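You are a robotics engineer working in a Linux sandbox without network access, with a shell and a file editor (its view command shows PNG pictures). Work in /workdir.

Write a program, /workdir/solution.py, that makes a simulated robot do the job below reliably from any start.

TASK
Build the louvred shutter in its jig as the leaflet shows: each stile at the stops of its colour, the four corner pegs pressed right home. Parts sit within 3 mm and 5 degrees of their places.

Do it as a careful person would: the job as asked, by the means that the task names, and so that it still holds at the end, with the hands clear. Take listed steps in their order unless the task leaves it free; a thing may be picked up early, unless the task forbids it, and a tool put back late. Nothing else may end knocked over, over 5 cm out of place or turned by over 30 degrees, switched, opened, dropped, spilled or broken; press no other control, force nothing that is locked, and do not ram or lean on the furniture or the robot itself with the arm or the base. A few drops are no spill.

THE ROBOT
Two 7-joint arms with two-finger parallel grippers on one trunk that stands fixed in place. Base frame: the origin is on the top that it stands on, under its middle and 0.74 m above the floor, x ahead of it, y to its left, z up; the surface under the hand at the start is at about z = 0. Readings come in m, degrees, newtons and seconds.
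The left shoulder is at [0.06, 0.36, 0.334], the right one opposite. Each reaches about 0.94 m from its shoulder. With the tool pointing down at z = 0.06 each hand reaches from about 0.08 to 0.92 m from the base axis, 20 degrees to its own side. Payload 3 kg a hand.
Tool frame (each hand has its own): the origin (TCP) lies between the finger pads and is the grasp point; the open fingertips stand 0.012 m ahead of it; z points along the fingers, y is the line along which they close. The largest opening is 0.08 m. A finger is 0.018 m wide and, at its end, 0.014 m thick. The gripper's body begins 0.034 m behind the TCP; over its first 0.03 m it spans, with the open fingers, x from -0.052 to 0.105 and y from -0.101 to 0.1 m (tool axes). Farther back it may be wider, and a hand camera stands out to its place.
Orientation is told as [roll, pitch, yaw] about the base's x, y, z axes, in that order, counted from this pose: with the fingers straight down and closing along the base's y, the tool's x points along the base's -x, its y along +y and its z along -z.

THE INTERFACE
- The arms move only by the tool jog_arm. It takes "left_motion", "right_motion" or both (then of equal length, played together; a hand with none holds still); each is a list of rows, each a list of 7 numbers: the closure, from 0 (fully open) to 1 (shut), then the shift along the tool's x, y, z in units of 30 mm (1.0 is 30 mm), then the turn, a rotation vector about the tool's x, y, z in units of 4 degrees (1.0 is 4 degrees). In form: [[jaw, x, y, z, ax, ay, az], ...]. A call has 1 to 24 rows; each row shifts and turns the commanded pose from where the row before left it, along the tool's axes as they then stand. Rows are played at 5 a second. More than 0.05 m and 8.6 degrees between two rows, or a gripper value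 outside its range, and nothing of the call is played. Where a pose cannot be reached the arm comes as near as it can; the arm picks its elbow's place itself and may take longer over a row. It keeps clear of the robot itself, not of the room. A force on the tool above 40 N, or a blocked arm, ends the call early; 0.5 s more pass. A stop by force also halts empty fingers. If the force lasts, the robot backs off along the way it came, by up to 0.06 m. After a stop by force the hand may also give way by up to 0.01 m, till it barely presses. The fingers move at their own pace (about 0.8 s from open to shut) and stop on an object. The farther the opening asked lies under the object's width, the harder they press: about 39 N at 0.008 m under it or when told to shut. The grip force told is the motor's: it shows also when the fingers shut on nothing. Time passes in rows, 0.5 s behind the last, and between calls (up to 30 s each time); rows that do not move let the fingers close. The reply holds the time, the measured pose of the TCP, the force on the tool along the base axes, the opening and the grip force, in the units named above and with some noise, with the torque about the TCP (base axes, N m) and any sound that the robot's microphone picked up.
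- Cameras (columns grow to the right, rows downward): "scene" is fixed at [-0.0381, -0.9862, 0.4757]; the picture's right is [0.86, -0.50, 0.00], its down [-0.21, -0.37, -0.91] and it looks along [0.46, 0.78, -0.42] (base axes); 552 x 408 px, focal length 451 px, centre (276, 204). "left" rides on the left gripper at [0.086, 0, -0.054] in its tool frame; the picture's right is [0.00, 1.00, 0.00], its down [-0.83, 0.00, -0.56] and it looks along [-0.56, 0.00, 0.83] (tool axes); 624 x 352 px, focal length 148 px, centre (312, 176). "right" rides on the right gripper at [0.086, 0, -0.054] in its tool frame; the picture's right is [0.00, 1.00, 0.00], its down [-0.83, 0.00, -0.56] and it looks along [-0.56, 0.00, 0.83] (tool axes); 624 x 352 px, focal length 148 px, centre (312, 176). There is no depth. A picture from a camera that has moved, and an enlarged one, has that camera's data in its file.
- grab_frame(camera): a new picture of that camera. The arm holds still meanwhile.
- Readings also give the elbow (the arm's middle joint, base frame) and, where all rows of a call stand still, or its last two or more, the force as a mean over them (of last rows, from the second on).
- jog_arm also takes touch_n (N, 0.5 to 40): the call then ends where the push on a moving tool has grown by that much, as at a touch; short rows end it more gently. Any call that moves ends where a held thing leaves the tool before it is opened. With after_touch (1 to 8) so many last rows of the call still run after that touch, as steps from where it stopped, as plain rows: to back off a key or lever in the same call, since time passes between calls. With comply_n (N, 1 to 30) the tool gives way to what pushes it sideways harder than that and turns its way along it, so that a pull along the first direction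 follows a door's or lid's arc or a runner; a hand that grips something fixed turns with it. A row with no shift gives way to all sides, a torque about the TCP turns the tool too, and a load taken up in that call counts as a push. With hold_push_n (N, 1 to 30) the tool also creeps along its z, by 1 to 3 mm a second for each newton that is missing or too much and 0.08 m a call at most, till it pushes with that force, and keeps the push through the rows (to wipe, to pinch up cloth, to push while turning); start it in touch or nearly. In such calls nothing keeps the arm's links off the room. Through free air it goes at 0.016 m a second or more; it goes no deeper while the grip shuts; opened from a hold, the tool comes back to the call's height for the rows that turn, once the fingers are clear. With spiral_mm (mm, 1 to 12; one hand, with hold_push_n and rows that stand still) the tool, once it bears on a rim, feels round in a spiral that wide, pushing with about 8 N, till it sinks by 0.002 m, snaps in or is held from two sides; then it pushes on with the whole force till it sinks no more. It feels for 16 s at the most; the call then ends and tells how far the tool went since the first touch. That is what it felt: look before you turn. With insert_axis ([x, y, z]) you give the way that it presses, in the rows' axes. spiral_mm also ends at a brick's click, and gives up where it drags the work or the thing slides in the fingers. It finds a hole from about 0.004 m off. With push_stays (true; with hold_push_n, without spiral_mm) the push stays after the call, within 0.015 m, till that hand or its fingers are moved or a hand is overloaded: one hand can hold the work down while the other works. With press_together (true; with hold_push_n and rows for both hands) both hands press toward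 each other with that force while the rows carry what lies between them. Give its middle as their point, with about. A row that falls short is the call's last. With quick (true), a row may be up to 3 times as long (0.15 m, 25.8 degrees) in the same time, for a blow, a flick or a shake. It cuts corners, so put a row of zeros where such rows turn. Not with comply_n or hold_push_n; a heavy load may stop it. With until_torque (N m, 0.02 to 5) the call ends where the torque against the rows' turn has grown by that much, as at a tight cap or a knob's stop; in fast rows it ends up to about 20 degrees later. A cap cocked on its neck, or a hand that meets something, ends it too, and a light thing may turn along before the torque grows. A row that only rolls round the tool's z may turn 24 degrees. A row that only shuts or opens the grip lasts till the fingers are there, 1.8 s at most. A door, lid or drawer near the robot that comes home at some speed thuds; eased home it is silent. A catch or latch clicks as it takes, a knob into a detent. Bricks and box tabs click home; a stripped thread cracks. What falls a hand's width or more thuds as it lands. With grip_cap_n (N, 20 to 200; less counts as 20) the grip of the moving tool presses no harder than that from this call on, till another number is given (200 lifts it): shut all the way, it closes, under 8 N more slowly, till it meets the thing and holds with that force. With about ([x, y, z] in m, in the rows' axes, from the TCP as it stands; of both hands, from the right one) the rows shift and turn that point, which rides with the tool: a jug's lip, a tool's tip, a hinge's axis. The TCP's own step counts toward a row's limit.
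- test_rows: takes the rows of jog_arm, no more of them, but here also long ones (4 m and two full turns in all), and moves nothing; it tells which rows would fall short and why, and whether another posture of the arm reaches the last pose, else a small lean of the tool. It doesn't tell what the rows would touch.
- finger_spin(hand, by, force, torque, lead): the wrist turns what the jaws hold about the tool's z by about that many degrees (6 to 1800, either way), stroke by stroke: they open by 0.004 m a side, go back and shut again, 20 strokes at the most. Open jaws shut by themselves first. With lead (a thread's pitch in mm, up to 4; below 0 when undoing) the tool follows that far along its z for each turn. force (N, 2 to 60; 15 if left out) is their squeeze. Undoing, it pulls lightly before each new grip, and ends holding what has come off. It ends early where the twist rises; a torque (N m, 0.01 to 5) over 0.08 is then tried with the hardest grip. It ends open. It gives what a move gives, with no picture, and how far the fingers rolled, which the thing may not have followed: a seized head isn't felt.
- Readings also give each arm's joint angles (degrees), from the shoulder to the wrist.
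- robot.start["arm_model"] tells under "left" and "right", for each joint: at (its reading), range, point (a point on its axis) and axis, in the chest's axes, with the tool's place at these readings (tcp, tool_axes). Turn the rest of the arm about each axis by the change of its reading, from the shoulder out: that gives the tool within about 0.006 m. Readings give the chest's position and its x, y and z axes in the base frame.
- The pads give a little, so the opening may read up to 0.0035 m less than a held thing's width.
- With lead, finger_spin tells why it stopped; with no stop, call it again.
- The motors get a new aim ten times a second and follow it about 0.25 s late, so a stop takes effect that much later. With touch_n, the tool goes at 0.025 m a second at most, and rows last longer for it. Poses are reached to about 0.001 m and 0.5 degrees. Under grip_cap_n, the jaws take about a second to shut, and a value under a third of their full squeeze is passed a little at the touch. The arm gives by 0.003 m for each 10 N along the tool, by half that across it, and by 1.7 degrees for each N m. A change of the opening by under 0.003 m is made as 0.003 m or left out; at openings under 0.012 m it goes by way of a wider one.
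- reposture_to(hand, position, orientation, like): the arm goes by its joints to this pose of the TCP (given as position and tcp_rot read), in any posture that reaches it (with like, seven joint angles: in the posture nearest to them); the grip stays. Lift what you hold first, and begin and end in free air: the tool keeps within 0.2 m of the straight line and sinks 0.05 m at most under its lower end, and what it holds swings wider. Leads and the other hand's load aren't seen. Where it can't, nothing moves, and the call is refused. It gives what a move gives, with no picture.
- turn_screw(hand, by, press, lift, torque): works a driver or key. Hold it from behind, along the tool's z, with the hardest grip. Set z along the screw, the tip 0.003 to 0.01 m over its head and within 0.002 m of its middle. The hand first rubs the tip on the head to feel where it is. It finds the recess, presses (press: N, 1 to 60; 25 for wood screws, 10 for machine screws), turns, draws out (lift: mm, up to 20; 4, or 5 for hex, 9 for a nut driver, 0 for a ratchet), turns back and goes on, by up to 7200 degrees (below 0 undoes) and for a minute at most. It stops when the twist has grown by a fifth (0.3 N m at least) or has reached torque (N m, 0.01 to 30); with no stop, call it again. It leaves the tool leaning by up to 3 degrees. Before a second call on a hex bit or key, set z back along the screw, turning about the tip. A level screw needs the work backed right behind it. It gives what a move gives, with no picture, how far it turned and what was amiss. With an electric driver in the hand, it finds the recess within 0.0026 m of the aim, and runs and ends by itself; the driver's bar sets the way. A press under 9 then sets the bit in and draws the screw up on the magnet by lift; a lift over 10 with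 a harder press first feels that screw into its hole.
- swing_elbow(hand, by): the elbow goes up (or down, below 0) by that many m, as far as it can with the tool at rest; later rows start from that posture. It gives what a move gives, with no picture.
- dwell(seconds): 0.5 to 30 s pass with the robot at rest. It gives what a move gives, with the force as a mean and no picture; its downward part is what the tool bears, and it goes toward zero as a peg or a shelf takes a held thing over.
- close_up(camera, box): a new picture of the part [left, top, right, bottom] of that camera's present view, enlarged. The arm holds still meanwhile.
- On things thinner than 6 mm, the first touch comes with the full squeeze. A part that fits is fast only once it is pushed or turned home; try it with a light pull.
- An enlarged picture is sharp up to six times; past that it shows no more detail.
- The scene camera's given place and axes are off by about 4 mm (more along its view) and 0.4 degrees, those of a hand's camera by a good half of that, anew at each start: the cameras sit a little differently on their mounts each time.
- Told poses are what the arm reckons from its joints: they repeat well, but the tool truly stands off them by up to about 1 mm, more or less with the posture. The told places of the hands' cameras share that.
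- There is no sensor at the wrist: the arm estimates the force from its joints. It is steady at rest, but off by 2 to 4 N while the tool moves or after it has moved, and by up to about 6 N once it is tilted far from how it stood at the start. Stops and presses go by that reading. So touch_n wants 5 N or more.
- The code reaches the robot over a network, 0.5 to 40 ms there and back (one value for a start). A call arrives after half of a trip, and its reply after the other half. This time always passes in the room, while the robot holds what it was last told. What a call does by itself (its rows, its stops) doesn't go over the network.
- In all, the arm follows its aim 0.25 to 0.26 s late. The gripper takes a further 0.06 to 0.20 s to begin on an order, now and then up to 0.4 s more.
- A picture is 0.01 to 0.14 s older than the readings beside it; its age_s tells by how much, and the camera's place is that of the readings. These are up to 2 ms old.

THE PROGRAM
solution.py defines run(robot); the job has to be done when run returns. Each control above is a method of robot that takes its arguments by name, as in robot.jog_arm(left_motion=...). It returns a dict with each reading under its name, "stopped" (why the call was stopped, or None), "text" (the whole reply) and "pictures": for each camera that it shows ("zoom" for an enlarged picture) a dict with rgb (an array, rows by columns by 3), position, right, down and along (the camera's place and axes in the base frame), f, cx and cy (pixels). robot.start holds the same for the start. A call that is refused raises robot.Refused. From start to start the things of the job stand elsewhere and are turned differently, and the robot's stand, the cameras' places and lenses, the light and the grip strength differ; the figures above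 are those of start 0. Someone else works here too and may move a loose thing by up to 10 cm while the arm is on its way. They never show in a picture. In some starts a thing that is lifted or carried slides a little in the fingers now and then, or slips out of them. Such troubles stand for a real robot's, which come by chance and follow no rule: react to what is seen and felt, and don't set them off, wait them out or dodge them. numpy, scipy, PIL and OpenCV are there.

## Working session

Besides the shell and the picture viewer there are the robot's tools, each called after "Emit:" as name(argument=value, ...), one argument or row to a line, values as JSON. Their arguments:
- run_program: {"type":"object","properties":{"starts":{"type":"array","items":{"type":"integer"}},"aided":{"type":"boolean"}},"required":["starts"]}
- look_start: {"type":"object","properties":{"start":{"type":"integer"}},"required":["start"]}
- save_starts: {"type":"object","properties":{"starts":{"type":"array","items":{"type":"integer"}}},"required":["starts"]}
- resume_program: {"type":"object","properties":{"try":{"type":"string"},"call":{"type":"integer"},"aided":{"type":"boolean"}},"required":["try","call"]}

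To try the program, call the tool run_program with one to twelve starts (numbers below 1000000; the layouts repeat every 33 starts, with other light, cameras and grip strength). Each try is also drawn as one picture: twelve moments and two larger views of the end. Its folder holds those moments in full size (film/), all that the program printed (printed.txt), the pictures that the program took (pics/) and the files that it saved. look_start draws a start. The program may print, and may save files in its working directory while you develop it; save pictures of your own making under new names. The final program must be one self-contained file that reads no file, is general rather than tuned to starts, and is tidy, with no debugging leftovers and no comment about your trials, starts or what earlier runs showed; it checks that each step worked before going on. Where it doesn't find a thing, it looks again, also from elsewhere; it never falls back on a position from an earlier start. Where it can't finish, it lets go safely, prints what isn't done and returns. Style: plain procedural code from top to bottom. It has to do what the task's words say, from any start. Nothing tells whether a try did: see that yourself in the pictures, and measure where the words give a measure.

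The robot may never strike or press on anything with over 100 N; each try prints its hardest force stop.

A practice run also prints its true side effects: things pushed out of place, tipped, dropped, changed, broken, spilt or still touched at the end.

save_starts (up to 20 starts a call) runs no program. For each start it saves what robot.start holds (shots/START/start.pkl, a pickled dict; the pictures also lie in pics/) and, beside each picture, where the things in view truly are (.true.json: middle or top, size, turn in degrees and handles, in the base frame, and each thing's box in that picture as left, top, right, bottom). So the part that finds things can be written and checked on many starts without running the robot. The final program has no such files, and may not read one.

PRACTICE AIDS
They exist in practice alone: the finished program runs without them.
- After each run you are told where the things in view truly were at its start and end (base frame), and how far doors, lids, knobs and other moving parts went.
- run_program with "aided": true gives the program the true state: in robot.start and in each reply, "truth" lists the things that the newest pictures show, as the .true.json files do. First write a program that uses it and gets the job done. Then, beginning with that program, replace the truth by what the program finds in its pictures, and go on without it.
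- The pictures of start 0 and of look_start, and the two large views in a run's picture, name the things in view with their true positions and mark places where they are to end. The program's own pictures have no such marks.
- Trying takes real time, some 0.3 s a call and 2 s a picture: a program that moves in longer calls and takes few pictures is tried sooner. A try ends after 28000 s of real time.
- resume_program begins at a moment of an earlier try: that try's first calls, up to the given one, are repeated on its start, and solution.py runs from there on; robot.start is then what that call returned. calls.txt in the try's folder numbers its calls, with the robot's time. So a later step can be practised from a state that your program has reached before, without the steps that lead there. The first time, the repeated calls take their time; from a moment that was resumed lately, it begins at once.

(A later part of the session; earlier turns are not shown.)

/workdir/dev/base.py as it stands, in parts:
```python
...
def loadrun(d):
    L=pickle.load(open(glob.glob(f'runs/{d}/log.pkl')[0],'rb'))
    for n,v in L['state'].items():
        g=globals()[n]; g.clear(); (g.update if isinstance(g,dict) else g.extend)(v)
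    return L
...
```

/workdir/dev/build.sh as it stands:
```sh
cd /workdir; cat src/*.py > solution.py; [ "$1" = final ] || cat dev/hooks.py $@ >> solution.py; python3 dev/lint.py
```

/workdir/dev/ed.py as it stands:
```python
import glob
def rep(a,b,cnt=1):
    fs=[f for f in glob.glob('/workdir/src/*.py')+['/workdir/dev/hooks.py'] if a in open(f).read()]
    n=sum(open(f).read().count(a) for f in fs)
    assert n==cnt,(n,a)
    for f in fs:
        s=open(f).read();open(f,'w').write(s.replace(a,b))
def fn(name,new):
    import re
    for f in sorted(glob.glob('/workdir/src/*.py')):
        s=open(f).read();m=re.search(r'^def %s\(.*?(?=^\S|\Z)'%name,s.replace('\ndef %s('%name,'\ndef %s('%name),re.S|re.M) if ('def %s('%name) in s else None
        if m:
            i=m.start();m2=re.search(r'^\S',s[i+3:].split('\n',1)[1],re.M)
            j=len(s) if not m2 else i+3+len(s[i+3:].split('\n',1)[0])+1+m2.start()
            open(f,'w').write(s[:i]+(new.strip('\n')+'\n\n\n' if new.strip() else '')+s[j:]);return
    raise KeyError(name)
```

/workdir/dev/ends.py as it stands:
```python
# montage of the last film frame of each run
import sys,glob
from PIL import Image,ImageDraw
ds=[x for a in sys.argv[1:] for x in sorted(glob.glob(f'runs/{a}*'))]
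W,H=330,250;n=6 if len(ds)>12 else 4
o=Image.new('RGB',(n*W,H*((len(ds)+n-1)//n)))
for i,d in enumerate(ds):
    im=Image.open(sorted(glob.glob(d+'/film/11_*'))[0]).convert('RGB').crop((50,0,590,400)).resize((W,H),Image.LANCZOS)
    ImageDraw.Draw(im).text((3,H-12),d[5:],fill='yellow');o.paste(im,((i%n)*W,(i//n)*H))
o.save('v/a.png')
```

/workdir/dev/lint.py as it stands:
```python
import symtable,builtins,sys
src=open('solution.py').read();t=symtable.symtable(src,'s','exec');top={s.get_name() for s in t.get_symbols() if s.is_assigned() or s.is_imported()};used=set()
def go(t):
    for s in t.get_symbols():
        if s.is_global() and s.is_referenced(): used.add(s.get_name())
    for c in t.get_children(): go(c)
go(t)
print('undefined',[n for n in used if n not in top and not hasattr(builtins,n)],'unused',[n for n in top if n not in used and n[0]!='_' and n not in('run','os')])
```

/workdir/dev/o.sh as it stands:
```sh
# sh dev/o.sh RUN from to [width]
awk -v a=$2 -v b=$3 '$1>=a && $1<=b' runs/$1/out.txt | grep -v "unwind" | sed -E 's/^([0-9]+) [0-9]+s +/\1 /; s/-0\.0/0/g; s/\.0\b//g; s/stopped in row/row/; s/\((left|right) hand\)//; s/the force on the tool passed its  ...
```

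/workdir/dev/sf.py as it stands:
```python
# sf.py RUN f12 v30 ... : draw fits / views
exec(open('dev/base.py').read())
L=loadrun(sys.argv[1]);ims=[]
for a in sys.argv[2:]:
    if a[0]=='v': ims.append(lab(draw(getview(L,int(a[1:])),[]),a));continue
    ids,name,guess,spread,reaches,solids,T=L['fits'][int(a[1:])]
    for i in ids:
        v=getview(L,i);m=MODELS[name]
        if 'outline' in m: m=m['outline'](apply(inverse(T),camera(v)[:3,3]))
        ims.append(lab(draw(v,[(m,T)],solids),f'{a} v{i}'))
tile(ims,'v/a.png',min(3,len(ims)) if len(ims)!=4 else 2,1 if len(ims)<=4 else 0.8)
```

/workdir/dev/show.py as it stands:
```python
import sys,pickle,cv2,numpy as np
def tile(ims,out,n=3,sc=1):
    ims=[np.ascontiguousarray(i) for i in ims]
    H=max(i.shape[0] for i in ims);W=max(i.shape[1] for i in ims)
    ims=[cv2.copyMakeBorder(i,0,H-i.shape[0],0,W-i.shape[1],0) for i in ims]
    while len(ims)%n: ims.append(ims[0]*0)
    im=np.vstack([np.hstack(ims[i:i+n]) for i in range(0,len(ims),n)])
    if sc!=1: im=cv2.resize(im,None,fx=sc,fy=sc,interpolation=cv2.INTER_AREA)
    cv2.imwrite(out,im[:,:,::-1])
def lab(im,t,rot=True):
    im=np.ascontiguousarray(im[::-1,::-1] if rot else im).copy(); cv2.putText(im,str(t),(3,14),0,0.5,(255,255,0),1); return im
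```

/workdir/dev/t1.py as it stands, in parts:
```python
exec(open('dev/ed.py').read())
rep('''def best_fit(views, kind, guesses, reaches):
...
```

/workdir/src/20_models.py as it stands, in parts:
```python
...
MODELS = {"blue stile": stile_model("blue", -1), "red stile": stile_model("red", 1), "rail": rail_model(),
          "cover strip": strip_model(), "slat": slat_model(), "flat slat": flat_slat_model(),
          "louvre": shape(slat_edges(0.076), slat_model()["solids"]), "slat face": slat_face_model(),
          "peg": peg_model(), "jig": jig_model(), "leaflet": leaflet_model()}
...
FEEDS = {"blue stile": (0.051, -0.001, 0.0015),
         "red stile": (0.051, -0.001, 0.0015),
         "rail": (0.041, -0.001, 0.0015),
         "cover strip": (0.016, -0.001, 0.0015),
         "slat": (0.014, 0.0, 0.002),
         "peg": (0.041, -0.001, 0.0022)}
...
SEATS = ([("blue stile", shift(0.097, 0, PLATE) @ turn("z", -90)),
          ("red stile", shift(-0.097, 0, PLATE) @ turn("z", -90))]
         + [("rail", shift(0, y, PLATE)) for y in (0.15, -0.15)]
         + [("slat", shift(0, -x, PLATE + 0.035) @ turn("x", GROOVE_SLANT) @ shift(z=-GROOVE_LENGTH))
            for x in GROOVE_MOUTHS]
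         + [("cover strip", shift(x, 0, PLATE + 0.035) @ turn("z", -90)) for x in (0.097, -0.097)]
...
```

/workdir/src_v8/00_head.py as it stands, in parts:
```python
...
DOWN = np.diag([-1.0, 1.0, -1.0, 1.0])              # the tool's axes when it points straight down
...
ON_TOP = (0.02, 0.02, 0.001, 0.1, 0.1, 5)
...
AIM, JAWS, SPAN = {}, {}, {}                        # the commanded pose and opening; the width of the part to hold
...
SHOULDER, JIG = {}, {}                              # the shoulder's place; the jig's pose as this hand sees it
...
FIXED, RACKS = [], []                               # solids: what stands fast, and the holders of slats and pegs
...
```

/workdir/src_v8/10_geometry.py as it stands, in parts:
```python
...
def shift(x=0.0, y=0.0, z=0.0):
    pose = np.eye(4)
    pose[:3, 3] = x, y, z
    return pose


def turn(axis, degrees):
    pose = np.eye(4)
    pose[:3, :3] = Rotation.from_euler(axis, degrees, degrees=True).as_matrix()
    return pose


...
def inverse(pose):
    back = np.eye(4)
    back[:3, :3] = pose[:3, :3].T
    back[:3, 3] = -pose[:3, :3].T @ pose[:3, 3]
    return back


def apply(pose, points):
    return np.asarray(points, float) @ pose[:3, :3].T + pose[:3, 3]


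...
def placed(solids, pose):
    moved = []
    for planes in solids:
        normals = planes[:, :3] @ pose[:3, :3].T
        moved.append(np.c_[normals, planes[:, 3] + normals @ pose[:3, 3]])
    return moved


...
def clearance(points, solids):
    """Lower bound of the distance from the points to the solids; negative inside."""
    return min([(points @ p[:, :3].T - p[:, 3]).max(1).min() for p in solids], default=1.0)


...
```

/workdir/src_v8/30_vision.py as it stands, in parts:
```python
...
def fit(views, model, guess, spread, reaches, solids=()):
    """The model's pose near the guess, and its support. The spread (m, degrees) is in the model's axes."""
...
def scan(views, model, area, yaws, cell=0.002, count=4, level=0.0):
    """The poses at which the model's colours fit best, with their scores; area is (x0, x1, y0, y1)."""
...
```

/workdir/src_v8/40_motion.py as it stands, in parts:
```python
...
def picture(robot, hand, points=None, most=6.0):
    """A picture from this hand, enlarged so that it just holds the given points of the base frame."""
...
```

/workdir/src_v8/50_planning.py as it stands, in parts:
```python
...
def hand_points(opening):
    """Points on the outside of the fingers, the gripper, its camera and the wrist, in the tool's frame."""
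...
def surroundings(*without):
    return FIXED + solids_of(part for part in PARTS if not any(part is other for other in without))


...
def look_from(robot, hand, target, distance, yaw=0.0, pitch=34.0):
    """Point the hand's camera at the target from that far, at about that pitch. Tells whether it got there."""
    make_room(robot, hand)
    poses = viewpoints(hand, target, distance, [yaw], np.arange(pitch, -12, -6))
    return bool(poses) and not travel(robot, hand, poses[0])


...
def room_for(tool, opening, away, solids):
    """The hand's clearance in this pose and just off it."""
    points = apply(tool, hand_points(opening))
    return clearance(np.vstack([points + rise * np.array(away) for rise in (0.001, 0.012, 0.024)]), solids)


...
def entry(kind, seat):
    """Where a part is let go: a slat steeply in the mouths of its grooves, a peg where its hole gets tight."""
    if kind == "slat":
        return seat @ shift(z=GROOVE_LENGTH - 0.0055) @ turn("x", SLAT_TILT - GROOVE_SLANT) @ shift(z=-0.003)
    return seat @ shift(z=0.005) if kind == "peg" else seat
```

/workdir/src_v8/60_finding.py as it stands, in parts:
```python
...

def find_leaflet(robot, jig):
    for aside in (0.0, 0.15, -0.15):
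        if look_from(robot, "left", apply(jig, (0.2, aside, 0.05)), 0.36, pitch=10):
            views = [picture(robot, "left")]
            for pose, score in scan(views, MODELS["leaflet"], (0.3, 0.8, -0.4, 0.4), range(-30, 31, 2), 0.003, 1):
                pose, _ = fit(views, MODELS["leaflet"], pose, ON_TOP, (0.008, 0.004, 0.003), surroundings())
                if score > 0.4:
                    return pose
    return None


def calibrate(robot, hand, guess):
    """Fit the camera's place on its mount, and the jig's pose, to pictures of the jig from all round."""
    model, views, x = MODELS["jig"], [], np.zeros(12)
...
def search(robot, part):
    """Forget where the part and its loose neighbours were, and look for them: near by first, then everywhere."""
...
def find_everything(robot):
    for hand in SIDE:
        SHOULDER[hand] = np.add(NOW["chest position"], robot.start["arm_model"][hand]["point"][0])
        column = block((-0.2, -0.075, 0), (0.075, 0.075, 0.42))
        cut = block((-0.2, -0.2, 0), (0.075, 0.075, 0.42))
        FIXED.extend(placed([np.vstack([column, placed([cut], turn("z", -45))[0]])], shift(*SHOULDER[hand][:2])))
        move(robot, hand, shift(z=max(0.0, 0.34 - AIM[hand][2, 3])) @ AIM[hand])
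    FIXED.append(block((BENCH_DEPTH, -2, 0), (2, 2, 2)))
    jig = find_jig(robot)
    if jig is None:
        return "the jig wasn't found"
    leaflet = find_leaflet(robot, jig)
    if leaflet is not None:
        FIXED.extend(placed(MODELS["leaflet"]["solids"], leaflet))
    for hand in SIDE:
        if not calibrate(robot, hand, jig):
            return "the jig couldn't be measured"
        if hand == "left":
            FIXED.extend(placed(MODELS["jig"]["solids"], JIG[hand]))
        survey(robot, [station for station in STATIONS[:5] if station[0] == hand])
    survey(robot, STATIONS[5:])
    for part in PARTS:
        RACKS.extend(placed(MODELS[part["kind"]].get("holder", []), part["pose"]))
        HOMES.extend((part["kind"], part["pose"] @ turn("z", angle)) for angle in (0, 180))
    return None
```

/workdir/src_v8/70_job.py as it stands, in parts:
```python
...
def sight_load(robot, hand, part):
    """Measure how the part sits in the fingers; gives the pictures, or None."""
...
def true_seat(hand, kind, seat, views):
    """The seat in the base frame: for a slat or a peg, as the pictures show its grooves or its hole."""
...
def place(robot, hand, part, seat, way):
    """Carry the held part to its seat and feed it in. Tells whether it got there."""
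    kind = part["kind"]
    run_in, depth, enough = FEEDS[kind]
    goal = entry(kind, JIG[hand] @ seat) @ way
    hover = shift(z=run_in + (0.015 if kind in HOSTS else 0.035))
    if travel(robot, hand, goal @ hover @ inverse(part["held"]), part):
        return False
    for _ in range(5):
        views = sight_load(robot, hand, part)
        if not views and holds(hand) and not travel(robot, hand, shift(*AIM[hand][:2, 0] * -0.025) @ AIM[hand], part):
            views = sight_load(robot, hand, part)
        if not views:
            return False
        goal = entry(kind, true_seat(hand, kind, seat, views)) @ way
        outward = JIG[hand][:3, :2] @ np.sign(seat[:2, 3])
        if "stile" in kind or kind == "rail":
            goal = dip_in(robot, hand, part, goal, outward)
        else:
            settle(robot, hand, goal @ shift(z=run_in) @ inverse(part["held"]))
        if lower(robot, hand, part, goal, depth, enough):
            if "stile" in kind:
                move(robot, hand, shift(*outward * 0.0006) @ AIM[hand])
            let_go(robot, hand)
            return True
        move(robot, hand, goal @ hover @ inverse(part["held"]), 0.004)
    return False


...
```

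```bash
cd /workdir && python3 - <<'E'
exec(open('dev/ed.py').read())
fn('find_leaflet','''
def find_leaflet(robot, jig):
    """The pose of the leaflet's stand, which the hands have to keep clear of, once pictures from two places agree."""
    model, views, solids = MODELS["leaflet"], [], placed(MODELS["jig"]["solids"], jig)
    for aside in (0.0, 0.13, -0.1, 0.25):
        if look_from(robot, "left", apply(jig, (0.2, aside, 0.05)), 0.36, pitch=10):
            views.append(picture(robot, "left"))
            for pose, score in scan(views, model, (0.3, 0.8, -0.4, 0.4), range(-30, 31, 2), 0.003, 1):
                pose, backing = fit(views, model, pose, ON_TOP, (0.014, 0.008, 0.004, 0.003), solids)
                if len(views) > 1 and score > 0.5 and backing > 0.6:
                    return pose
    return None
''')
rep('''    if leaflet is not None:
        FIXED.extend(placed(MODELS["leaflet"]["solids"], leaflet))
''','''    if leaflet is None:
        return "the leaflet's stand wasn't found"
    FIXED.extend(placed(MODELS["leaflet"]["solids"], leaflet))
''')
E
cat > dev/clr.py <<'E'
# clearance of the commanded end poses from the leaflet and from the rest that is fixed
exec(open('dev/base.py').read())
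import re
for d in [x for a in sys.argv[1:] for x in sorted(glob.glob(f'runs/{a}*'))]:
    L=loadrun(d[5:]);leaf=[FIXED[3]];rest=FIXED[:3]+FIXED[4:];a=[];b=[];inplace=False
    for l in open(d+'/out.txt'):
        if '>place' in l: inplace=True
        if '<place' in l: inplace=False
        m=re.search(r'^(\d+) .*play (\w) \d+ \[(.*?)\].* o ([\d.]+)',l)
        if not m: continue
        v=np.array(m.group(3).split(),float);T=shift(*v[:3]/1000)@turn('xyz',v[3:])@DOWN
        P=apply(T,hand_points(float(m.group(4))/1000))
        a.append((round(clearance(P,leaf)*1000,1),int(m.group(1))))
        if inplace: b.append((round(clearance(P,rest)*1000,1),int(m.group(1))))
    print(d[5:],'leaflet',[tuple(map(float,x)) for x in sorted(a)[:1]],'rest',[tuple(map(float,x)) for x in sorted(b)[:1]])
E
python3 dev/clr.py 032 035 041 042
```

```text
032_start35 leaflet [(25.8, 130.0)] rest [(9.1, 544.0)]
032_start40 leaflet [(7.9, 535.0)] rest [(8.3, 598.0)]
032_start43 leaflet [(20.2, 167.0)] rest [(8.6, 724.0)]
032_start45 leaflet [(48.5, 118.0)] rest [(8.1, 504.0)]
032_start46 leaflet [(40.2, 157.0)] rest [(8.7, 629.0)]
032_start47 leaflet [(45.2, 121.0)] rest [(8.1, 492.0)]
032_start48 leaflet [(3.3, 169.0)] rest [(2.6, 956.0)]
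032_start49 leaflet [(14.4, 192.0)] rest [(9.5, 538.0)]
032_start50 leaflet [(-0.8, 263.0)] rest [(8.8, 727.0)]
032_start51 leaflet [(44.4, 142.0)] rest [(8.9, 550.0)]
032_start52 leaflet [(-0.4, 123.0)] rest [(8.7, 633.0)]
032_start53 leaflet [(5.2, 105.0)] rest [(8.2, 480.0)]
035_start60 leaflet [(53.0, 145.0)] rest [(5.6, 520.0)]
035_start61 leaflet [(48.8, 135.0)] rest [(-0.3, 1496.0)]
035_start62 leaflet [(32.4, 131.0)] rest [(6.4, 508.0)]
035_start63 leaflet [(46.8, 151.0)] rest [(5.0, 541.0)]
035_start64 leaflet [(22.0, 126.0)] rest [(5.1, 526.0)]
035_start65 leaflet [(44.9, 143.0)] rest [(5.7, 574.0)]
035_start66 leaflet [(28.0, 130.0)] rest [(5.9, 501.0)]
035_start67 leaflet [(16.0, 127.0)] rest [(6.3, 540.0)]
035_start68 leaflet [(35.5, 455.0)] rest [(4.8, 566.0)]
035_start69 leaflet [(48.8, 132.0)] rest [(5.0, 529.0)]
035_start70 leaflet [(33.2, 469.0)] rest [(5.2, 555.0)]
035_start71 leaflet [(42.5, 126.0)] rest [(5.0, 492.0)]
041_start61 leaflet [(48.9, 135.0)] rest [(2.0, 527.0)]
041_start71 leaflet [(42.5, 125.0)] rest [(2.5, 522.0)]
041_start72 leaflet [(25.9, 185.0)] rest [(2.2, 503.0)]
041_start73 leaflet [(46.2, 126.0)] rest [(2.9, 518.0)]
041_start74 leaflet [(47.5, 128.0)] rest [(2.8, 489.0)]
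041_start75 leaflet [(54.6, 150.0)] rest [(2.9, 507.0)]
041_start76 leaflet [(17.8, 170.0)] rest [(2.4, 533.0)]
041_start77 leaflet [(8.4, 201.0)] rest [(1.9, 479.0)]
041_start78 leaflet [(45.8, 132.0)] rest [(2.1, 585.0)]
041_start79 leaflet [(39.1, 197.0)] rest [(2.4, 512.0)]
041_start80 leaflet [(48.8, 129.0)] rest [(2.9, 515.0)]
041_start81 leaflet [(5.9, 188.0)] rest [(2.2, 539.0)]
042_start82 leaflet [(14.6, 186.0)] rest [(3.1, 538.0)]
042_start83 leaflet [(4.4, 229.0)] rest [(3.3, 641.0)]
042_start84 leaflet [(47.1, 135.0)] rest [(3.5, 492.0)]
042_start85 leaflet [(16.1, 329.0)] rest [(-3.0, 297.0)]
042_start86 leaflet [(8.4, 252.0)] rest [(2.3, 614.0)]
042_start87 leaflet [(52.9, 119.0)] rest [(2.4, 559.0)]
042_start88 leaflet [(48.9, 124.0)] rest [(3.0, 514.0)]
042_start89 leaflet [(30.0, 136.0)] rest [(2.3, 571.0)]
042_start90 leaflet [(36.8, 130.0)] rest [(2.3, 531.0)]
042_start91 leaflet [(43.6, 347.0)] rest [(1.9, 762.0)]
042_start92 leaflet [(1.1, 146.0)] rest [(2.9, 598.0)]
042_start93 leaflet [(27.7, 647.0)] rest [(-0.7, 830.0)]
```

```bash
cd /workdir && sh dev/o.sh 042_start93 715 800 150 | grep -v "fit#.*sup 0\.[0-4]\|settled" | head -90
```

```text
715 play r 9 [385.4 -9.2 213.8 38.1 -40 51.4] err (-0.3 0 -0.5 -0.1 0.3 0) F [3.5, 0.5, -3.8] o 20 {'touch_n': 12}  
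716 play r 4 [385.4 -9.2 213.8 38.1 -40 51.4] err (-0.3 0 -0.5 -0.1 0.4 0.1) F [3.7, 0.6, -3.8] o 8.1   
717 play l 4 [379.5 14.1 198.7 -27.2 -41.6 -71.1] err (-0.9 0.3 -0.9 -0.2 -0.5 0.2) F [-2.4, 2.1, 0] o 13.7   
718 play l 9 [389.2 42.4 225.2 -27.2 -41.6 -71.1] err (-1.7 0.3 -1.2 -0.2 -0.5 0.1) F [-3.8, 1.8, -1.9] o 13.7   
719 play r 11 [398.5 -41.1 250 38.1 -40 51.4] err (0.2 -0.1 0 -0.1 0.3 0) F [2, 0.6, -3.6] o 7.8   
720 play l 18 [400 360 200 0 15 0] err (-0.6 0.5 -0.9 0.3 -0.4 0.1) F [-1.7, 0.7, -0.5] o 13.7   q[-124   28  122  154  -26   60   21]
722 play l 10 [420 520 320 0 15 0] err (-0.1 -0.2 0.2 0 0 0.1) F [-1.4, 0.4, 0.7] o 13.7   
722 <pick True
722 >place  right peg[384.4 -5.5 210.1 12.2 -42.2 94.3] [-97 -150 15 0 0 0] [0 0 0 0 0 -120]
724 play r 36 [238.2 -119.8 131.3 0.2 -11.8 -150.3] err (0.1 -0.4 0.7 -0.1 0.1 0.1) F [2.1, 0.3, -0.8] o 7.8   q[  56  -13   -5  167    5   38 -162]
725 fit#177 peg [725] [237.7 -120.6 82.5 -0.2 -0.3 -119.9] d (-0.2 0 2.2 -0.1 0.2 0) sup 0.50
725 fit#179 peg [725] [238.2 -120.3 84.2 0.2 0.2 -119.9] d (0.3 0.3 0.1 0.2 -0.5 0) sup 1.00
725 fit#180 cover strip [725] [238.6 30.5 46.8 0 0.1 -90] d (0.7 0.5 -0.2 0 0 0) sup 1.00
726 play r 7 [238.9 -119.4 108.5 0.2 -12.3 -150.3] err (-0.1 0 0.5 0.1 0.2 0.1) F [1.9, 0.7, -1.3] o 7.8   
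728 play r 18 [238.9 -119.4 66.5 0.2 -12.3 -150.3] err (-0.6 -0.6 12.6 0.1 0.2 0.1) F [-0.7, 1, -0.8] o 7.8 {'touch_n': 8} row 13 : TOUCH 
729 play r 6 [237.9 -121.1 77.6 0.2 -12.3 -150.3] err (-0.2 0.3 -0.1 -0.1 -0.2 0.1) F [1.4, 1.1, 0.7] o 7.8   
731 play r 6 [239.8 -121.8 77.6 0.2 -12.3 -150.3] err (-1.8 1 -0.1 0 0 0) F [-8.5, 4, 0.5] o 7.8   
734 play r 8 [237.6 -120.6 66.5 0.2 -12.3 -150.3] err (0.1 0.6 10.8 -0.1 -0.1 -0.2) F [1.2, -1.1, 0.2] o 7.8 {'touch_n': 8} row 4 : TOUCH 
735 play r 6 [236.6 -122.3 75.8 0.2 -12.3 -150.3] err (1 0.7 0.7 0.3 -0.3 -0.2) F [4.4, 4.1, 0.3] o 7.8   
737 play r 6 [239.2 -121.8 75.8 0.2 -12.3 -150.3] err (-1.3 0.4 0 0 -0.1 0.2) F [-4.7, 5.2, 0] o 7.8   
740 play r 8 [237.5 -120.8 66.5 0.2 -12.3 -150.3] err (-0.4 -0.4 9.4 -0.1 -0.1 0) F [1.8, 1.3, -0.1] o 7.8 {'touch_n': 8} row 3 : TOUCH 
741 play r 6 [236.5 -122.6 74.4 0.2 -12.3 -150.3] err (0.8 1.1 1 0.2 -0.2 0.1) F [0.1, 2.4, 0.9] o 7.8   
743 play r 6 [239.1 -122.1 74.4 0.2 -12.3 -150.3] err (-1.6 0.6 -0.1 0.1 0 0.3) F [-6.1, 4, 0.4] o 7.8   
746 play r 7 [237.2 -120.9 66.5 0.2 -12.3 -150.3] err (0 -0.3 6.8 0 0.1 0.1) F [0.9, 0.5, -1.7] o 7.8 {'touch_n': 8} row 3 : TOUCH 
747 play r 17 [238.9 -119.4 123.5 0.2 -12.3 -150.3] err (1.4 -0.2 0.8 0 0.3 0) F [1.9, -0.1, -2.5] o 7.8   q[  55  -11   -4  166    7   36 -164]
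748 fit#181 peg [748] [239.4 -120.2 75.4 -0.3 -0.7 -120] d (-0.3 -0.5 -1.1 -0.5 0.3 0) sup 0.97
748 fit#182 cover strip [748] [238.8 29.6 46.9 0 0.1 -90] d (0.9 -0.4 -0.2 0 0 0) sup 1.00
749 play r 6 [239.1 -120.3 109.6 -0.1 -11.8 -150.2] err (1.1 -0.5 0.6 -0.1 0.1 0) F [1.4, 0.5, -0.3] o 7.8   
754 play r 18 [239.1 -120.2 67.6 -0.1 -11.8 -150.2] err (-0.9 -0.3 13.6 0.1 -0.1 0) F [-1.5, 0.1, -0.4] o 7.8 {'touch_n': 8} row 13 : TOUCH 
755 play r 6 [238.1 -122 79.7 -0.1 -11.8 -150.2] err (0 0.8 -0.1 0.1 -0.1 0.1) F [-2.1, 0.8, -1.7] o 7.8   
757 play r 6 [240.5 -121.8 79.7 -0.1 -11.8 -150.2] err (-1.9 0.8 0 0.2 0.1 0.2) F [-9.5, 1.3, 0] o 7.8   
760 play r 9 [238.2 -120.5 67.6 -0.1 -11.8 -150.2] err (0.1 0.3 11.5 0.1 -0.1 0) F [0.9, 0.5, 0.7] o 7.8 {'touch_n': 8} row 3 : TOUCH 
761 play r 6 [237.2 -122.3 77.6 -0.1 -11.8 -150.2] err (1 1 1.1 -0.1 -0.1 0) F [-0.1, 2.4, 1] o 7.8   
763 play r 6 [239.8 -121.8 77.6 -0.1 -11.8 -150.2] err (-1.4 0.8 0.4 -0.2 0 0.2) F [-7.7, 4.4, 1.8] o 7.8   
766 play r 8 [238 -120.8 67.6 -0.1 -11.8 -150.2] err (0 -0.1 10.1 -0.4 -0.1 0.1) F [1.2, 0.4, -0.6] o 7.8 {'touch_n': 8} row 3 : TOUCH 
767 play r 6 [237 -122.5 76.2 -0.1 -11.8 -150.2] err (1.1 1.1 1.3 0.5 0.1 0.1) F [-1.1, 1.9, 1.2] o 7.8   
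769 play r 6 [239.8 -121.7 76.2 -0.1 -11.8 -150.2] err (-1.6 0.7 0.6 0.2 0.1 0.2) F [-7.9, 0, 3] o 7.8   
772 play r 7 [237.8 -120.6 67.6 -0.1 -11.8 -150.2] err (0 0.4 8.2 0.2 -0.1 0) F [1.9, 0.7, -2.4] o 7.8 {'touch_n': 8} row 4 : TOUCH 
773 play r 17 [239.1 -120.3 124.6 -0.1 -11.8 -150.2] err (-0.1 0.2 0.2 0.2 0.1 0) F [2.7, -0.9, -1.3] o 7.8   q[  54  -11   -2  167    8   35 -164]
774 fit#183 peg [774] [237.6 -120.1 75.9 -1 -0.5 -120.1] d (-0.9 0 0 -0.2 1 0) sup 0.93
774 fit#184 cover strip [774] [238.7 30.2 46.9 0 0.1 -90] d (0.8 0.1 -0.2 0 0 0) sup 1.00
775 play r 6 [239.1 -119.9 109.6 0.2 -10.8 -150.3] err (0.6 0.1 1.1 -0.2 0.2 0) F [2, 0.3, -0.1] o 7.8   
780 play r 18 [239.1 -119.9 67.6 0.2 -10.8 -150.3] err (-0.3 -0.8 12.9 -0.2 0.4 0.1) F [-0.8, 1.9, -0.8] o 7.8 {'touch_n': 8} row 13 : TOUCH 
781 play r 6 [238.1 -121.6 79 0.2 -10.8 -150.3] err (0.3 0.9 0 0.2 -0.2 0.2) F [-2.3, 2.2, 0.6] o 7.8   
783 play r 6 [240.5 -121.4 79 0.2 -10.8 -150.3] err (-2 0.6 -0.2 0.2 0 0.2) F [-10.9, 3.2, 1.5] o 7.8   
786 play r 8 [238.5 -120.2 67.6 0.2 -10.8 -150.3] err (0 0.2 10.7 0 -0.4 0.1) F [-3, 0.1, -1.3] o 7.8 {'touch_n': 8} row 4 : TOUCH 
787 play r 6 [237.5 -121.9 76.8 0.2 -10.8 -150.3] err (1.1 1.1 1.4 0.3 -0.1 0.2) F [-5.9, 1.9, 3.2] o 7.8   
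789 play r 6 [240.2 -121.2 76.8 0.2 -10.8 -150.3] err (-1.4 0.7 1 0 0.1 0.3) F [-9.5, 2.4, 3] o 7.8   
792 play r 8 [238.5 -120.2 67.6 0.2 -10.8 -150.3] err (-0.2 0.3 9.6 0 0 0.2) F [-2.5, -0.5, 1.4] o 7.8 {'touch_n': 8} row 3 : TOUCH 
793 play r 6 [237.5 -121.9 75.7 0.2 -10.8 -150.3] err (0.8 1.2 1.7 0.2 -0.2 -0.1) F [-3.7, 1.9, 2.6] o 7.8   
795 play r 6 [240.2 -121.2 75.7 0.2 -10.8 -150.3] err (-2 0.6 1.2 0 0 -0.1) F [-10.9, 0.8, 5.5] o 7.8   
798 play r 7 [238.3 -120.2 67.6 0.2 -10.8 -150.3] err (-0.1 0.2 8.9 -0.1 -0.2 -0.1) F [-3.3, 0, 1.1] o 7.8 {'touch_n': 8} row 3 : TOUCH 
799 play r 17 [239.1 -119.9 124.6 0.2 -10.8 -150.3] err (1.6 1 -0.8 -0.1 0 -0.1) F [1.6, -1.3, -1.2] o 7.8   q[  53  -11   -1  167    7   34 -164]
800 fit#185 peg [800] [238.7 -120.4 75.1 -0.9 -2.3 -120.1] d (-1.6 -1.4 0.2 -1.5 1.8 0) sup 0.97
800 fit#186 cover strip [800] [238.8 29.9 46.9 0 0.1 -90] d (0.9 -0.1 -0.2 0 0 0) sup 1.00
```

```bash
cd /workdir && sh dev/o.sh 042_start93 800 900 150 | grep -v "fit#.*sup 0\.[0-4]\|settled\|play r 6 " | head -60; python3 dev/sf.py 042_start93 f179 f185
```

```text
800 fit#185 peg [800] [238.7 -120.4 75.1 -0.9 -2.3 -120.1] d (-1.6 -1.4 0.2 -1.5 1.8 0) sup 0.97
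800 fit#186 cover strip [800] [238.8 29.9 46.9 0 0.1 -90] d (0.9 -0.1 -0.2 0 0 0) sup 1.00
806 play r 19 [239.2 -119.9 67.5 -0.2 -8.5 -150.2] err (-0.9 0.2 11.3 -0.3 0.4 0.3) F [1.3, -1.4, -1.8] o 7.8 {'touch_n': 8} row 14 : TOUCH 
812 play r 8 [238.1 -120.6 67.5 -0.2 -8.5 -150.2] err (0 0.4 8 0.1 -0.1 -0.2) F [1.3, 0, -1.3] o 7.8 {'touch_n': 8} row 4 : TOUCH 
818 play r 7 [238 -120.8 67.5 -0.2 -8.5 -150.2] err (0 0.2 6.7 0 -0.1 0) F [-0.3, 0.3, 0] o 7.8 {'touch_n': 8} row 3 : TOUCH 
825 play r 17 [239.2 -120 124.5 -0.2 -8.5 -150.2] err (0.3 -0.4 0.8 0 0.3 0) F [2.3, -0.5, -0.9] o 7.8   q[  52  -13    1  169    7   32 -164]
826 fit#187 peg [826] [237.9 -120.9 76.6 -0.9 -1.1 -120] d (-1 -0.4 0.1 -0.5 1.1 0) sup 0.88
826 fit#188 peg [826] [235.7 -122.1 74.2 -2.5 -3.5 -120] d (-3.2 -1.6 1.4 -1.8 3.6 0) sup 0.75
826 fit#189 peg [826] [241.6 -119 80.6 1.8 2.8 -120] d (2.7 1.5 0.3 1.5 -3.2 0) sup 0.81
826 fit#191 peg [826] [240.1 -119.8 79 0.8 1.1 -120] d (1.2 0.7 -5.1 0.5 -1.5 0) sup 0.78
826 fit#193 peg [826] [238 -120.9 76.7 -1 -1.2 -120] d (2.8 1.7 -0.1 1.8 -3.1 0) sup 0.88
826 fit#194 peg [826] [235.6 -122.2 74.1 -2.6 -3.6 -119.9] d (0.7 0.6 1.1 0.6 -0.6 0) sup 0.69
826 fit#195 peg [826] [241.6 -119 80.7 1.5 2.3 -120] d (6.2 3.5 0.1 3.6 -7 0) sup 0.94
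826 fit#196 cover strip [826] [238.8 29.6 46.9 0 0.1 -90] d (0.9 -0.4 -0.2 0 0 0) sup 1.00
830 play r 18 [238.6 -120.9 63.5 -0.6 -11.4 -150.2] err (0.3 0.1 40.5 -0.1 0.3 0) F [1.2, 0, 0.4] o 7.8 {'touch_n': 8} row 4 : TOUCH 
836 play r 18 [238.6 -120.9 63.5 -0.6 -11.4 -150.2] err (0 0.5 19.3 0 -0.4 0) F [1.5, 0.3, 0.3] o 7.8 {'touch_n': 8} row 10 : TOUCH 
842 play r 10 [238.9 -120.4 63.5 -0.6 -11.4 -150.2] err (-0.7 -0.2 18.3 0.1 0.1 0) F [1.7, 1.8, -0.6] o 7.8 {'touch_n': 8} row 3 : TOUCH 
848 play r 10 [238.9 -120 63.5 -0.6 -11.4 -150.2] err (0 0.2 17.1 0 0 0.1) F [1.3, -1.9, 1] o 7.8 {'touch_n': 8} row 4 : TOUCH 
849 play r 14 [238.6 -120.9 120.5 -0.6 -11.4 -150.2] err (-0.1 0.3 0.6 0 0.2 0) F [0.3, 0.4, -0.7] o 7.8   
849 <place False
849 >put_down  right peg[241.6 -119 80.7 1.5 2.3 -120] <[350.7 -484.8 4 0 0 0],[350.7 -484.8 4 0 0 -180],[308.8 -484.6 4 0 0 0],[308.8 -484.6 4 0 0 -1
850 play r 23 [392 -484.6 128.7 -0.5 -11.4 149.8] err (-0.4 0 1.2 -0.2 0 -0.3) F [1.1, 0.7, -1.5] o 7.8   q[  11   -5  -33  157   -1   38 -170]
854 play r 43 [392 -484.6 12 -0.5 -11.4 149.8] err (0.9 -0.1 39.1 0.1 -0.1 0.2) F [2.8, -0.9, 0.2] o 7.8 {'touch_n': 8} row 5 : TOUCH 
854 <put_down None
855 play r 4 [392.9 -484.7 51.1 -0.6 -11.4 150] err (0 0 0 0 0 0) F [2.6, -0.5, -0.5] o 14.8   
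856 play r 9 [399.5 -489 90.3 -0.6 -11.4 150] err (-0.6 0.4 0 0 0 0) F [0.6, -0.1, 0.3] o 14.8   
856 >search  peg[393.5 -484.7 6.4 -0.1 0.1 -179.8]
856 >spot_fallen  right peg 0.3935 -0.4847
858 play r 25 [400 -360 200 0 15 0] err (0.3 0.5 0.2 0.1 0 0.1) F [2.6, -0.6, -0.9] o 79.9   q[  0 -15   0 155   0  56   0]
860 play r 16 [394 -408.3 247.1 0 6 -90] err (-0.2 0.3 -0.2 -0.1 0.1 0) F [0.9, 0.5, -0.7] o 79.9   q[-17 -30   7 162  12  50  71]
862 play r 16 [317.1 -484.1 247.1 0 6 0] err (-0.3 0.6 -0.4 0.1 -0.2 -0.2) F [1.6, -0.9, -2.3] o 79.9   q[-11 -41 -15 167 -14  59 -14]
864 play r 20 [431.1 -551 247.1 0 6 120] err (0.1 0.9 0.3 -0.2 0.2 -0.1) F [-0.3, -0.3, -0.1] o 79.9   q[  16  -24  -44  152  -29   45 -125]
865 fit#197 BEST of 9 [861, 863, 865] <peg[399 -490.9 64.8 -180 -11.2 135.7],0.5957>
866 play r 20 [400 -360 200 0 15 0] err (-0.4 0.5 -0.7 -0.1 0 0) F [2.4, 0.2, -0.5] o 79.9   q[ 11 -16 -11 155  -4  56   3]
868 play r 20 [406.2 -468.1 161.1 0 6 -120] err (0.5 -0.6 -0.6 -0.2 -0.1 -0.1) F [1.8, 0.8, -1.6] o 79.9   q[-20 -12   2 163  13  29  91]
870 play r 20 [372.8 -486.4 161.1 0 6 0] err (0.2 -0.5 -0.4 -0.2 -0.1 0) F [2, -0.3, -0.9] o 79.9   q[-11 -15 -11 163  -9  37 -15]
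872 play r 20 [405.3 -506.2 161.1 0 6 120] err (0.7 -0.4 -0.7 0.1 -0.3 0.1) F [1.7, -0.5, -0.7] o 79.9   q[   3  -13  -29  163  -22   25 -126]
873 fit#198 BEST of 12 [869, 871, 873, 861] <peg[391.1 -483.5 3.3 -3.1 -9.5 154.4],0.4688>
873 <spot_fallen None
873 <search None
873 >choose_grip peg[391.1 -483.5 3.3 -3.1 -9.5 154.4] [-97 -150 15 0 0 0]
873 <choose_grip <right,[0 0 55.4 0 6 -150],[0 0 0 0 0 -120]>
873 >pick  right peg[391.1 -483.5 3.3 -3.1 -9.5 154.4] [0 0 55.4 0 6 -150]
874 play r 20 [403.2 -492.7 92.4 4.9 14.2 5.2] err (0.7 -0.3 -0.2 0 -0.2 -0.2) F [0.3, 1.2, -1.7] o 20   q[ -3   6 -17 152   1  37 -25]
875 fit#199 peg [875] [391.2 -483.3 3.1 -3.2 -9.5 154.4] d (0.1 0.2 -0.1 0.1 0 0) sup 0.50
875 fit#200 peg [875] [391.5 -483.2 2.7 -3.2 -9.5 154.4] d (0.4 0.2 -0.1 0.1 0 0) sup 0.50
875 fit#201 peg [875] [390.9 -483.4 3.6 -3.2 -9.5 154.4] d (-0.3 0.2 -0.2 0.1 0 0) sup 0.50
875 fit#202 peg [875] [391.7 -483.2 2.3 -3.2 -9.5 154.4] d (0.7 0.2 0 0.1 0 0) sup 0.50
875 fit#203 peg [875] [390.6 -483.4 4 -3.2 -9.5 154.4] d (-0.6 0.2 -0.2 0 0 0) sup 0.50
875 fit#204 peg [875] [392 -483.1 1.8 -3.2 -9.5 154.4] d (1.1 0.2 0 0.1 0 0) sup 0.50
876 play r 7 [401.2 -491.5 78.4 4.9 14.2 5.2] err (0.4 -0.8 0.1 -0.1 -0.2 -0.2) F [1.1, -0.8, -0.3] o 20 {'touch_n': 12}  
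880 play r 9 [398.1 -490 57.7 4.9 14.2 5.2] err (-0.6 -0.1 0.6 0 0.1 0.2) F [1.6, 1, -0.5] o 20 {'touch_n': 12}  
881 play r 4 [398.1 -490 57.7 4.9 14.2 5.2] err (-0.7 0.6 0.5 0.2 0.1 0.1) F [0.7, 3.7, -1.1] o 7.4   
882 play r 11 [405.5 -493.6 107 4.9 14.2 5.2] err (-0.4 0 0.1 0 0.1 0.2) F [2.7, 0.1, -1.7] o 7.4   
882 <pick True
882 >place  right peg[397.5 -489.7 52 0.2 -9.4 154.4] [-97 -150 15 0 0 0] [0 0 0 0 0 -120]
883 play r 24 [238 -120.7 131.7 0.2 6.1 90.1] err (-0.5 -0.5 0.2 0.2 0.2 0) F [2.8, -0.4, -0.2] o 7.4   q[ 40 -16  17 171   3  30 -37]
884 fit#205 peg [884] [236.8 -119.3 76.8 -1.2 0.8 -120] d (-0.5 1 0.6 1 0.5 0) sup 1.00
884 fit#206 cover strip [884] [238.4 29.8 47 0 0.1 -90] d (0.5 -0.2 -0.1 0 0 0) sup 1.00
890 play r 18 [238.5 -120.9 74 -0.2 7.1 90.1] err (0.1 0.8 1.3 -0.4 0.1 0) F [1, -3.2, 4.7] o 7.4 {'touch_n': 8}  
```

View /workdir/v/a.png

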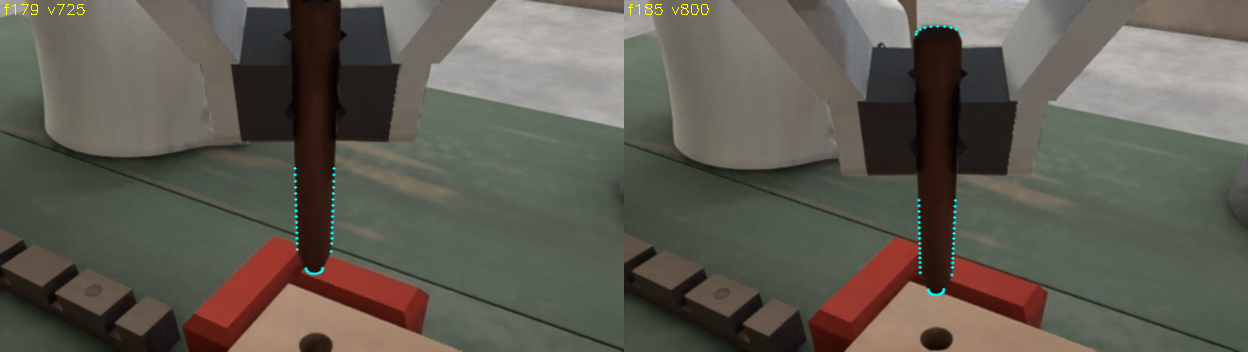

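```bash
cd /workdir && cat > dev/clr2.py <<'E'
# room for the hand at the goal of each round of place, and how the round ended
exec(open('dev/base.py').read())
import re,collections
R=collections.defaultdict(list)
for d in [x for a in sys.argv[1:] for x in sorted(glob.glob(f'runs/{a}*'))]:
    L=loadrun(d[5:]);inplace=False;n=0;last=None
    for l in open(d+'/out.txt'):
        m=re.search(r'>install +(\d+)',l)
        if m: n=int(m.group(1))
        if '>place' in l: inplace=True;last=None
        if last and inplace and ('<place' in l or 'fit#' in l):
            R[SEATS[n][0]].append((last[0],'<place True' in l,d[5:],last[1],last[2]));last=None
        if '<place' in l: inplace=False
        m=re.search(r'^(\d+) .*play (\w) \d+ \[(.*?)\].* o ([\d.]+).*touch_n',l)
        if not m or not inplace: continue
        h='left' if m.group(2)=='l' else 'right'
        v=np.array(m.group(3).split(),float);T=shift(*v[:3]/1000)@turn('xyz',v[3:])@DOWN
        T=shift(z=-FEEDS[SEATS[n][0]][1])@T
        sol=FIXED+[s for k,p in SEATS[:n] for s in placed(MODELS[k]['solids'],JIG[h]@p)]
        last=(round(float(room_for(T,float(m.group(4))/1000,(0,0,1),sol))*1000,1),int(m.group(1)),round(np.degrees(np.arccos(-T[2,2]))))
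for k,v in R.items():
    v.sort();print(k,len(v),'median',v[len(v)//2][0],'max lean',sorted(x[4] for x in v)[-4:]);print('   ',v[:8])
E
python3 dev/clr2.py 035 041 042
```

```text
blue stile 36 median 14.8 max lean [18, 22, 26, 29]
    [(2.6, True, '042_start92', 144, 6), (10.0, True, '042_start86', 250, 0), (13.6, True, '035_start71', 122, 6), (13.8, True, '041_start72', 137, 12), (13.9, True, '042_start82', 138, 7), (14.3, True, '035_start70', 133, 6), (14.4, True, '041_start78', 128, 6), (14.4, True, '042_start84', 131, 6)]
red stile 37 median 14.9 max lean [18, 18, 27, 29]
    [(13.6, True, '041_start73', 155, 0), (13.8, True, '041_start74', 165, 12), (14.1, True, '035_start71', 162, 6), (14.1, True, '041_start80', 161, 6), (14.3, True, '035_start67', 158, 6), (14.3, True, '035_start70', 189, 18), (14.3, True, '042_start87', 148, 0), (14.4, True, '041_start71', 156, 6)]
rail 80 median 24.2 max lean [37, 45, 49, 49]
    [(-3.0, False, '042_start85', 297, 45), (-0.8, False, '042_start85', 316, 49), (-0.7, False, '042_start85', 335, 49), (6.5, False, '042_start85', 278, 32), (10.8, False, '042_start85', 253, 22), (13.5, True, '042_start85', 464, 37), (22.5, True, '041_start72', 237, 0), (22.9, True, '041_start72', 205, 0)]
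slat 252 median 13.1 max lean [30, 30, 30, 31]
    [(6.7, True, '042_start88', 376, 30), (6.9, True, '042_start89', 400, 30), (7.0, True, '035_start67', 390, 30), (7.0, True, '035_start68', 402, 30), (7.0, True, '041_start79', 383, 30), (7.1, True, '035_start64', 362, 30), (7.1, True, '035_start70', 391, 30), (7.1, True, '041_start81', 376, 30)]
cover strip 73 median 3.1 max lean [27, 28, 30, 30]
    [(2.1, True, '035_start67', 441, 1), (2.3, True, '041_start74', 438, 0), (2.4, True, '041_start79', 486, 0), (2.5, True, '035_start71', 433, 0), (2.5, True, '041_start80', 491, 6), (2.5, True, '042_start89', 454, 0), (2.6, True, '041_start74', 460, 0), (2.6, True, '042_start91', 706, 27)]
peg 171 median 6.9 max lean [26, 28, 30, 30]
    [(-4.5, False, '042_start93', 848, 11), (-2.8, False, '035_start61', 1502, 13), (-2.0, False, '035_start61', 1528, 28), (-1.5, False, '042_start93', 746, 12), (-0.3, False, '042_start93', 772, 12), (-0.3, False, '042_start93', 798, 11), (-0.2, False, '042_start93', 824, 9), (5.3, True, '041_start80', 577, 1)]
```

```bash
cd /workdir && python3 - <<'E'
exec(open('dev/ed.py').read())
rep('''    for _ in range(5):
        views = sight_load(robot, hand, part)''','''    for again in range(5):
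        views = sight_load(robot, hand, part)''')
rep('''        goal = entry(kind, true_seat(hand, kind, seat, views)) @ way
''','''        goal = entry(kind, true_seat(hand, kind, seat, views)) @ way
        if again and room_for(goal @ inverse(part["held"]), SPAN[hand], (0, 0, 1), surroundings(part)) < 0:
            return False
''')
E
sh dev/build.sh
```

```text
undefined [] unused []
```

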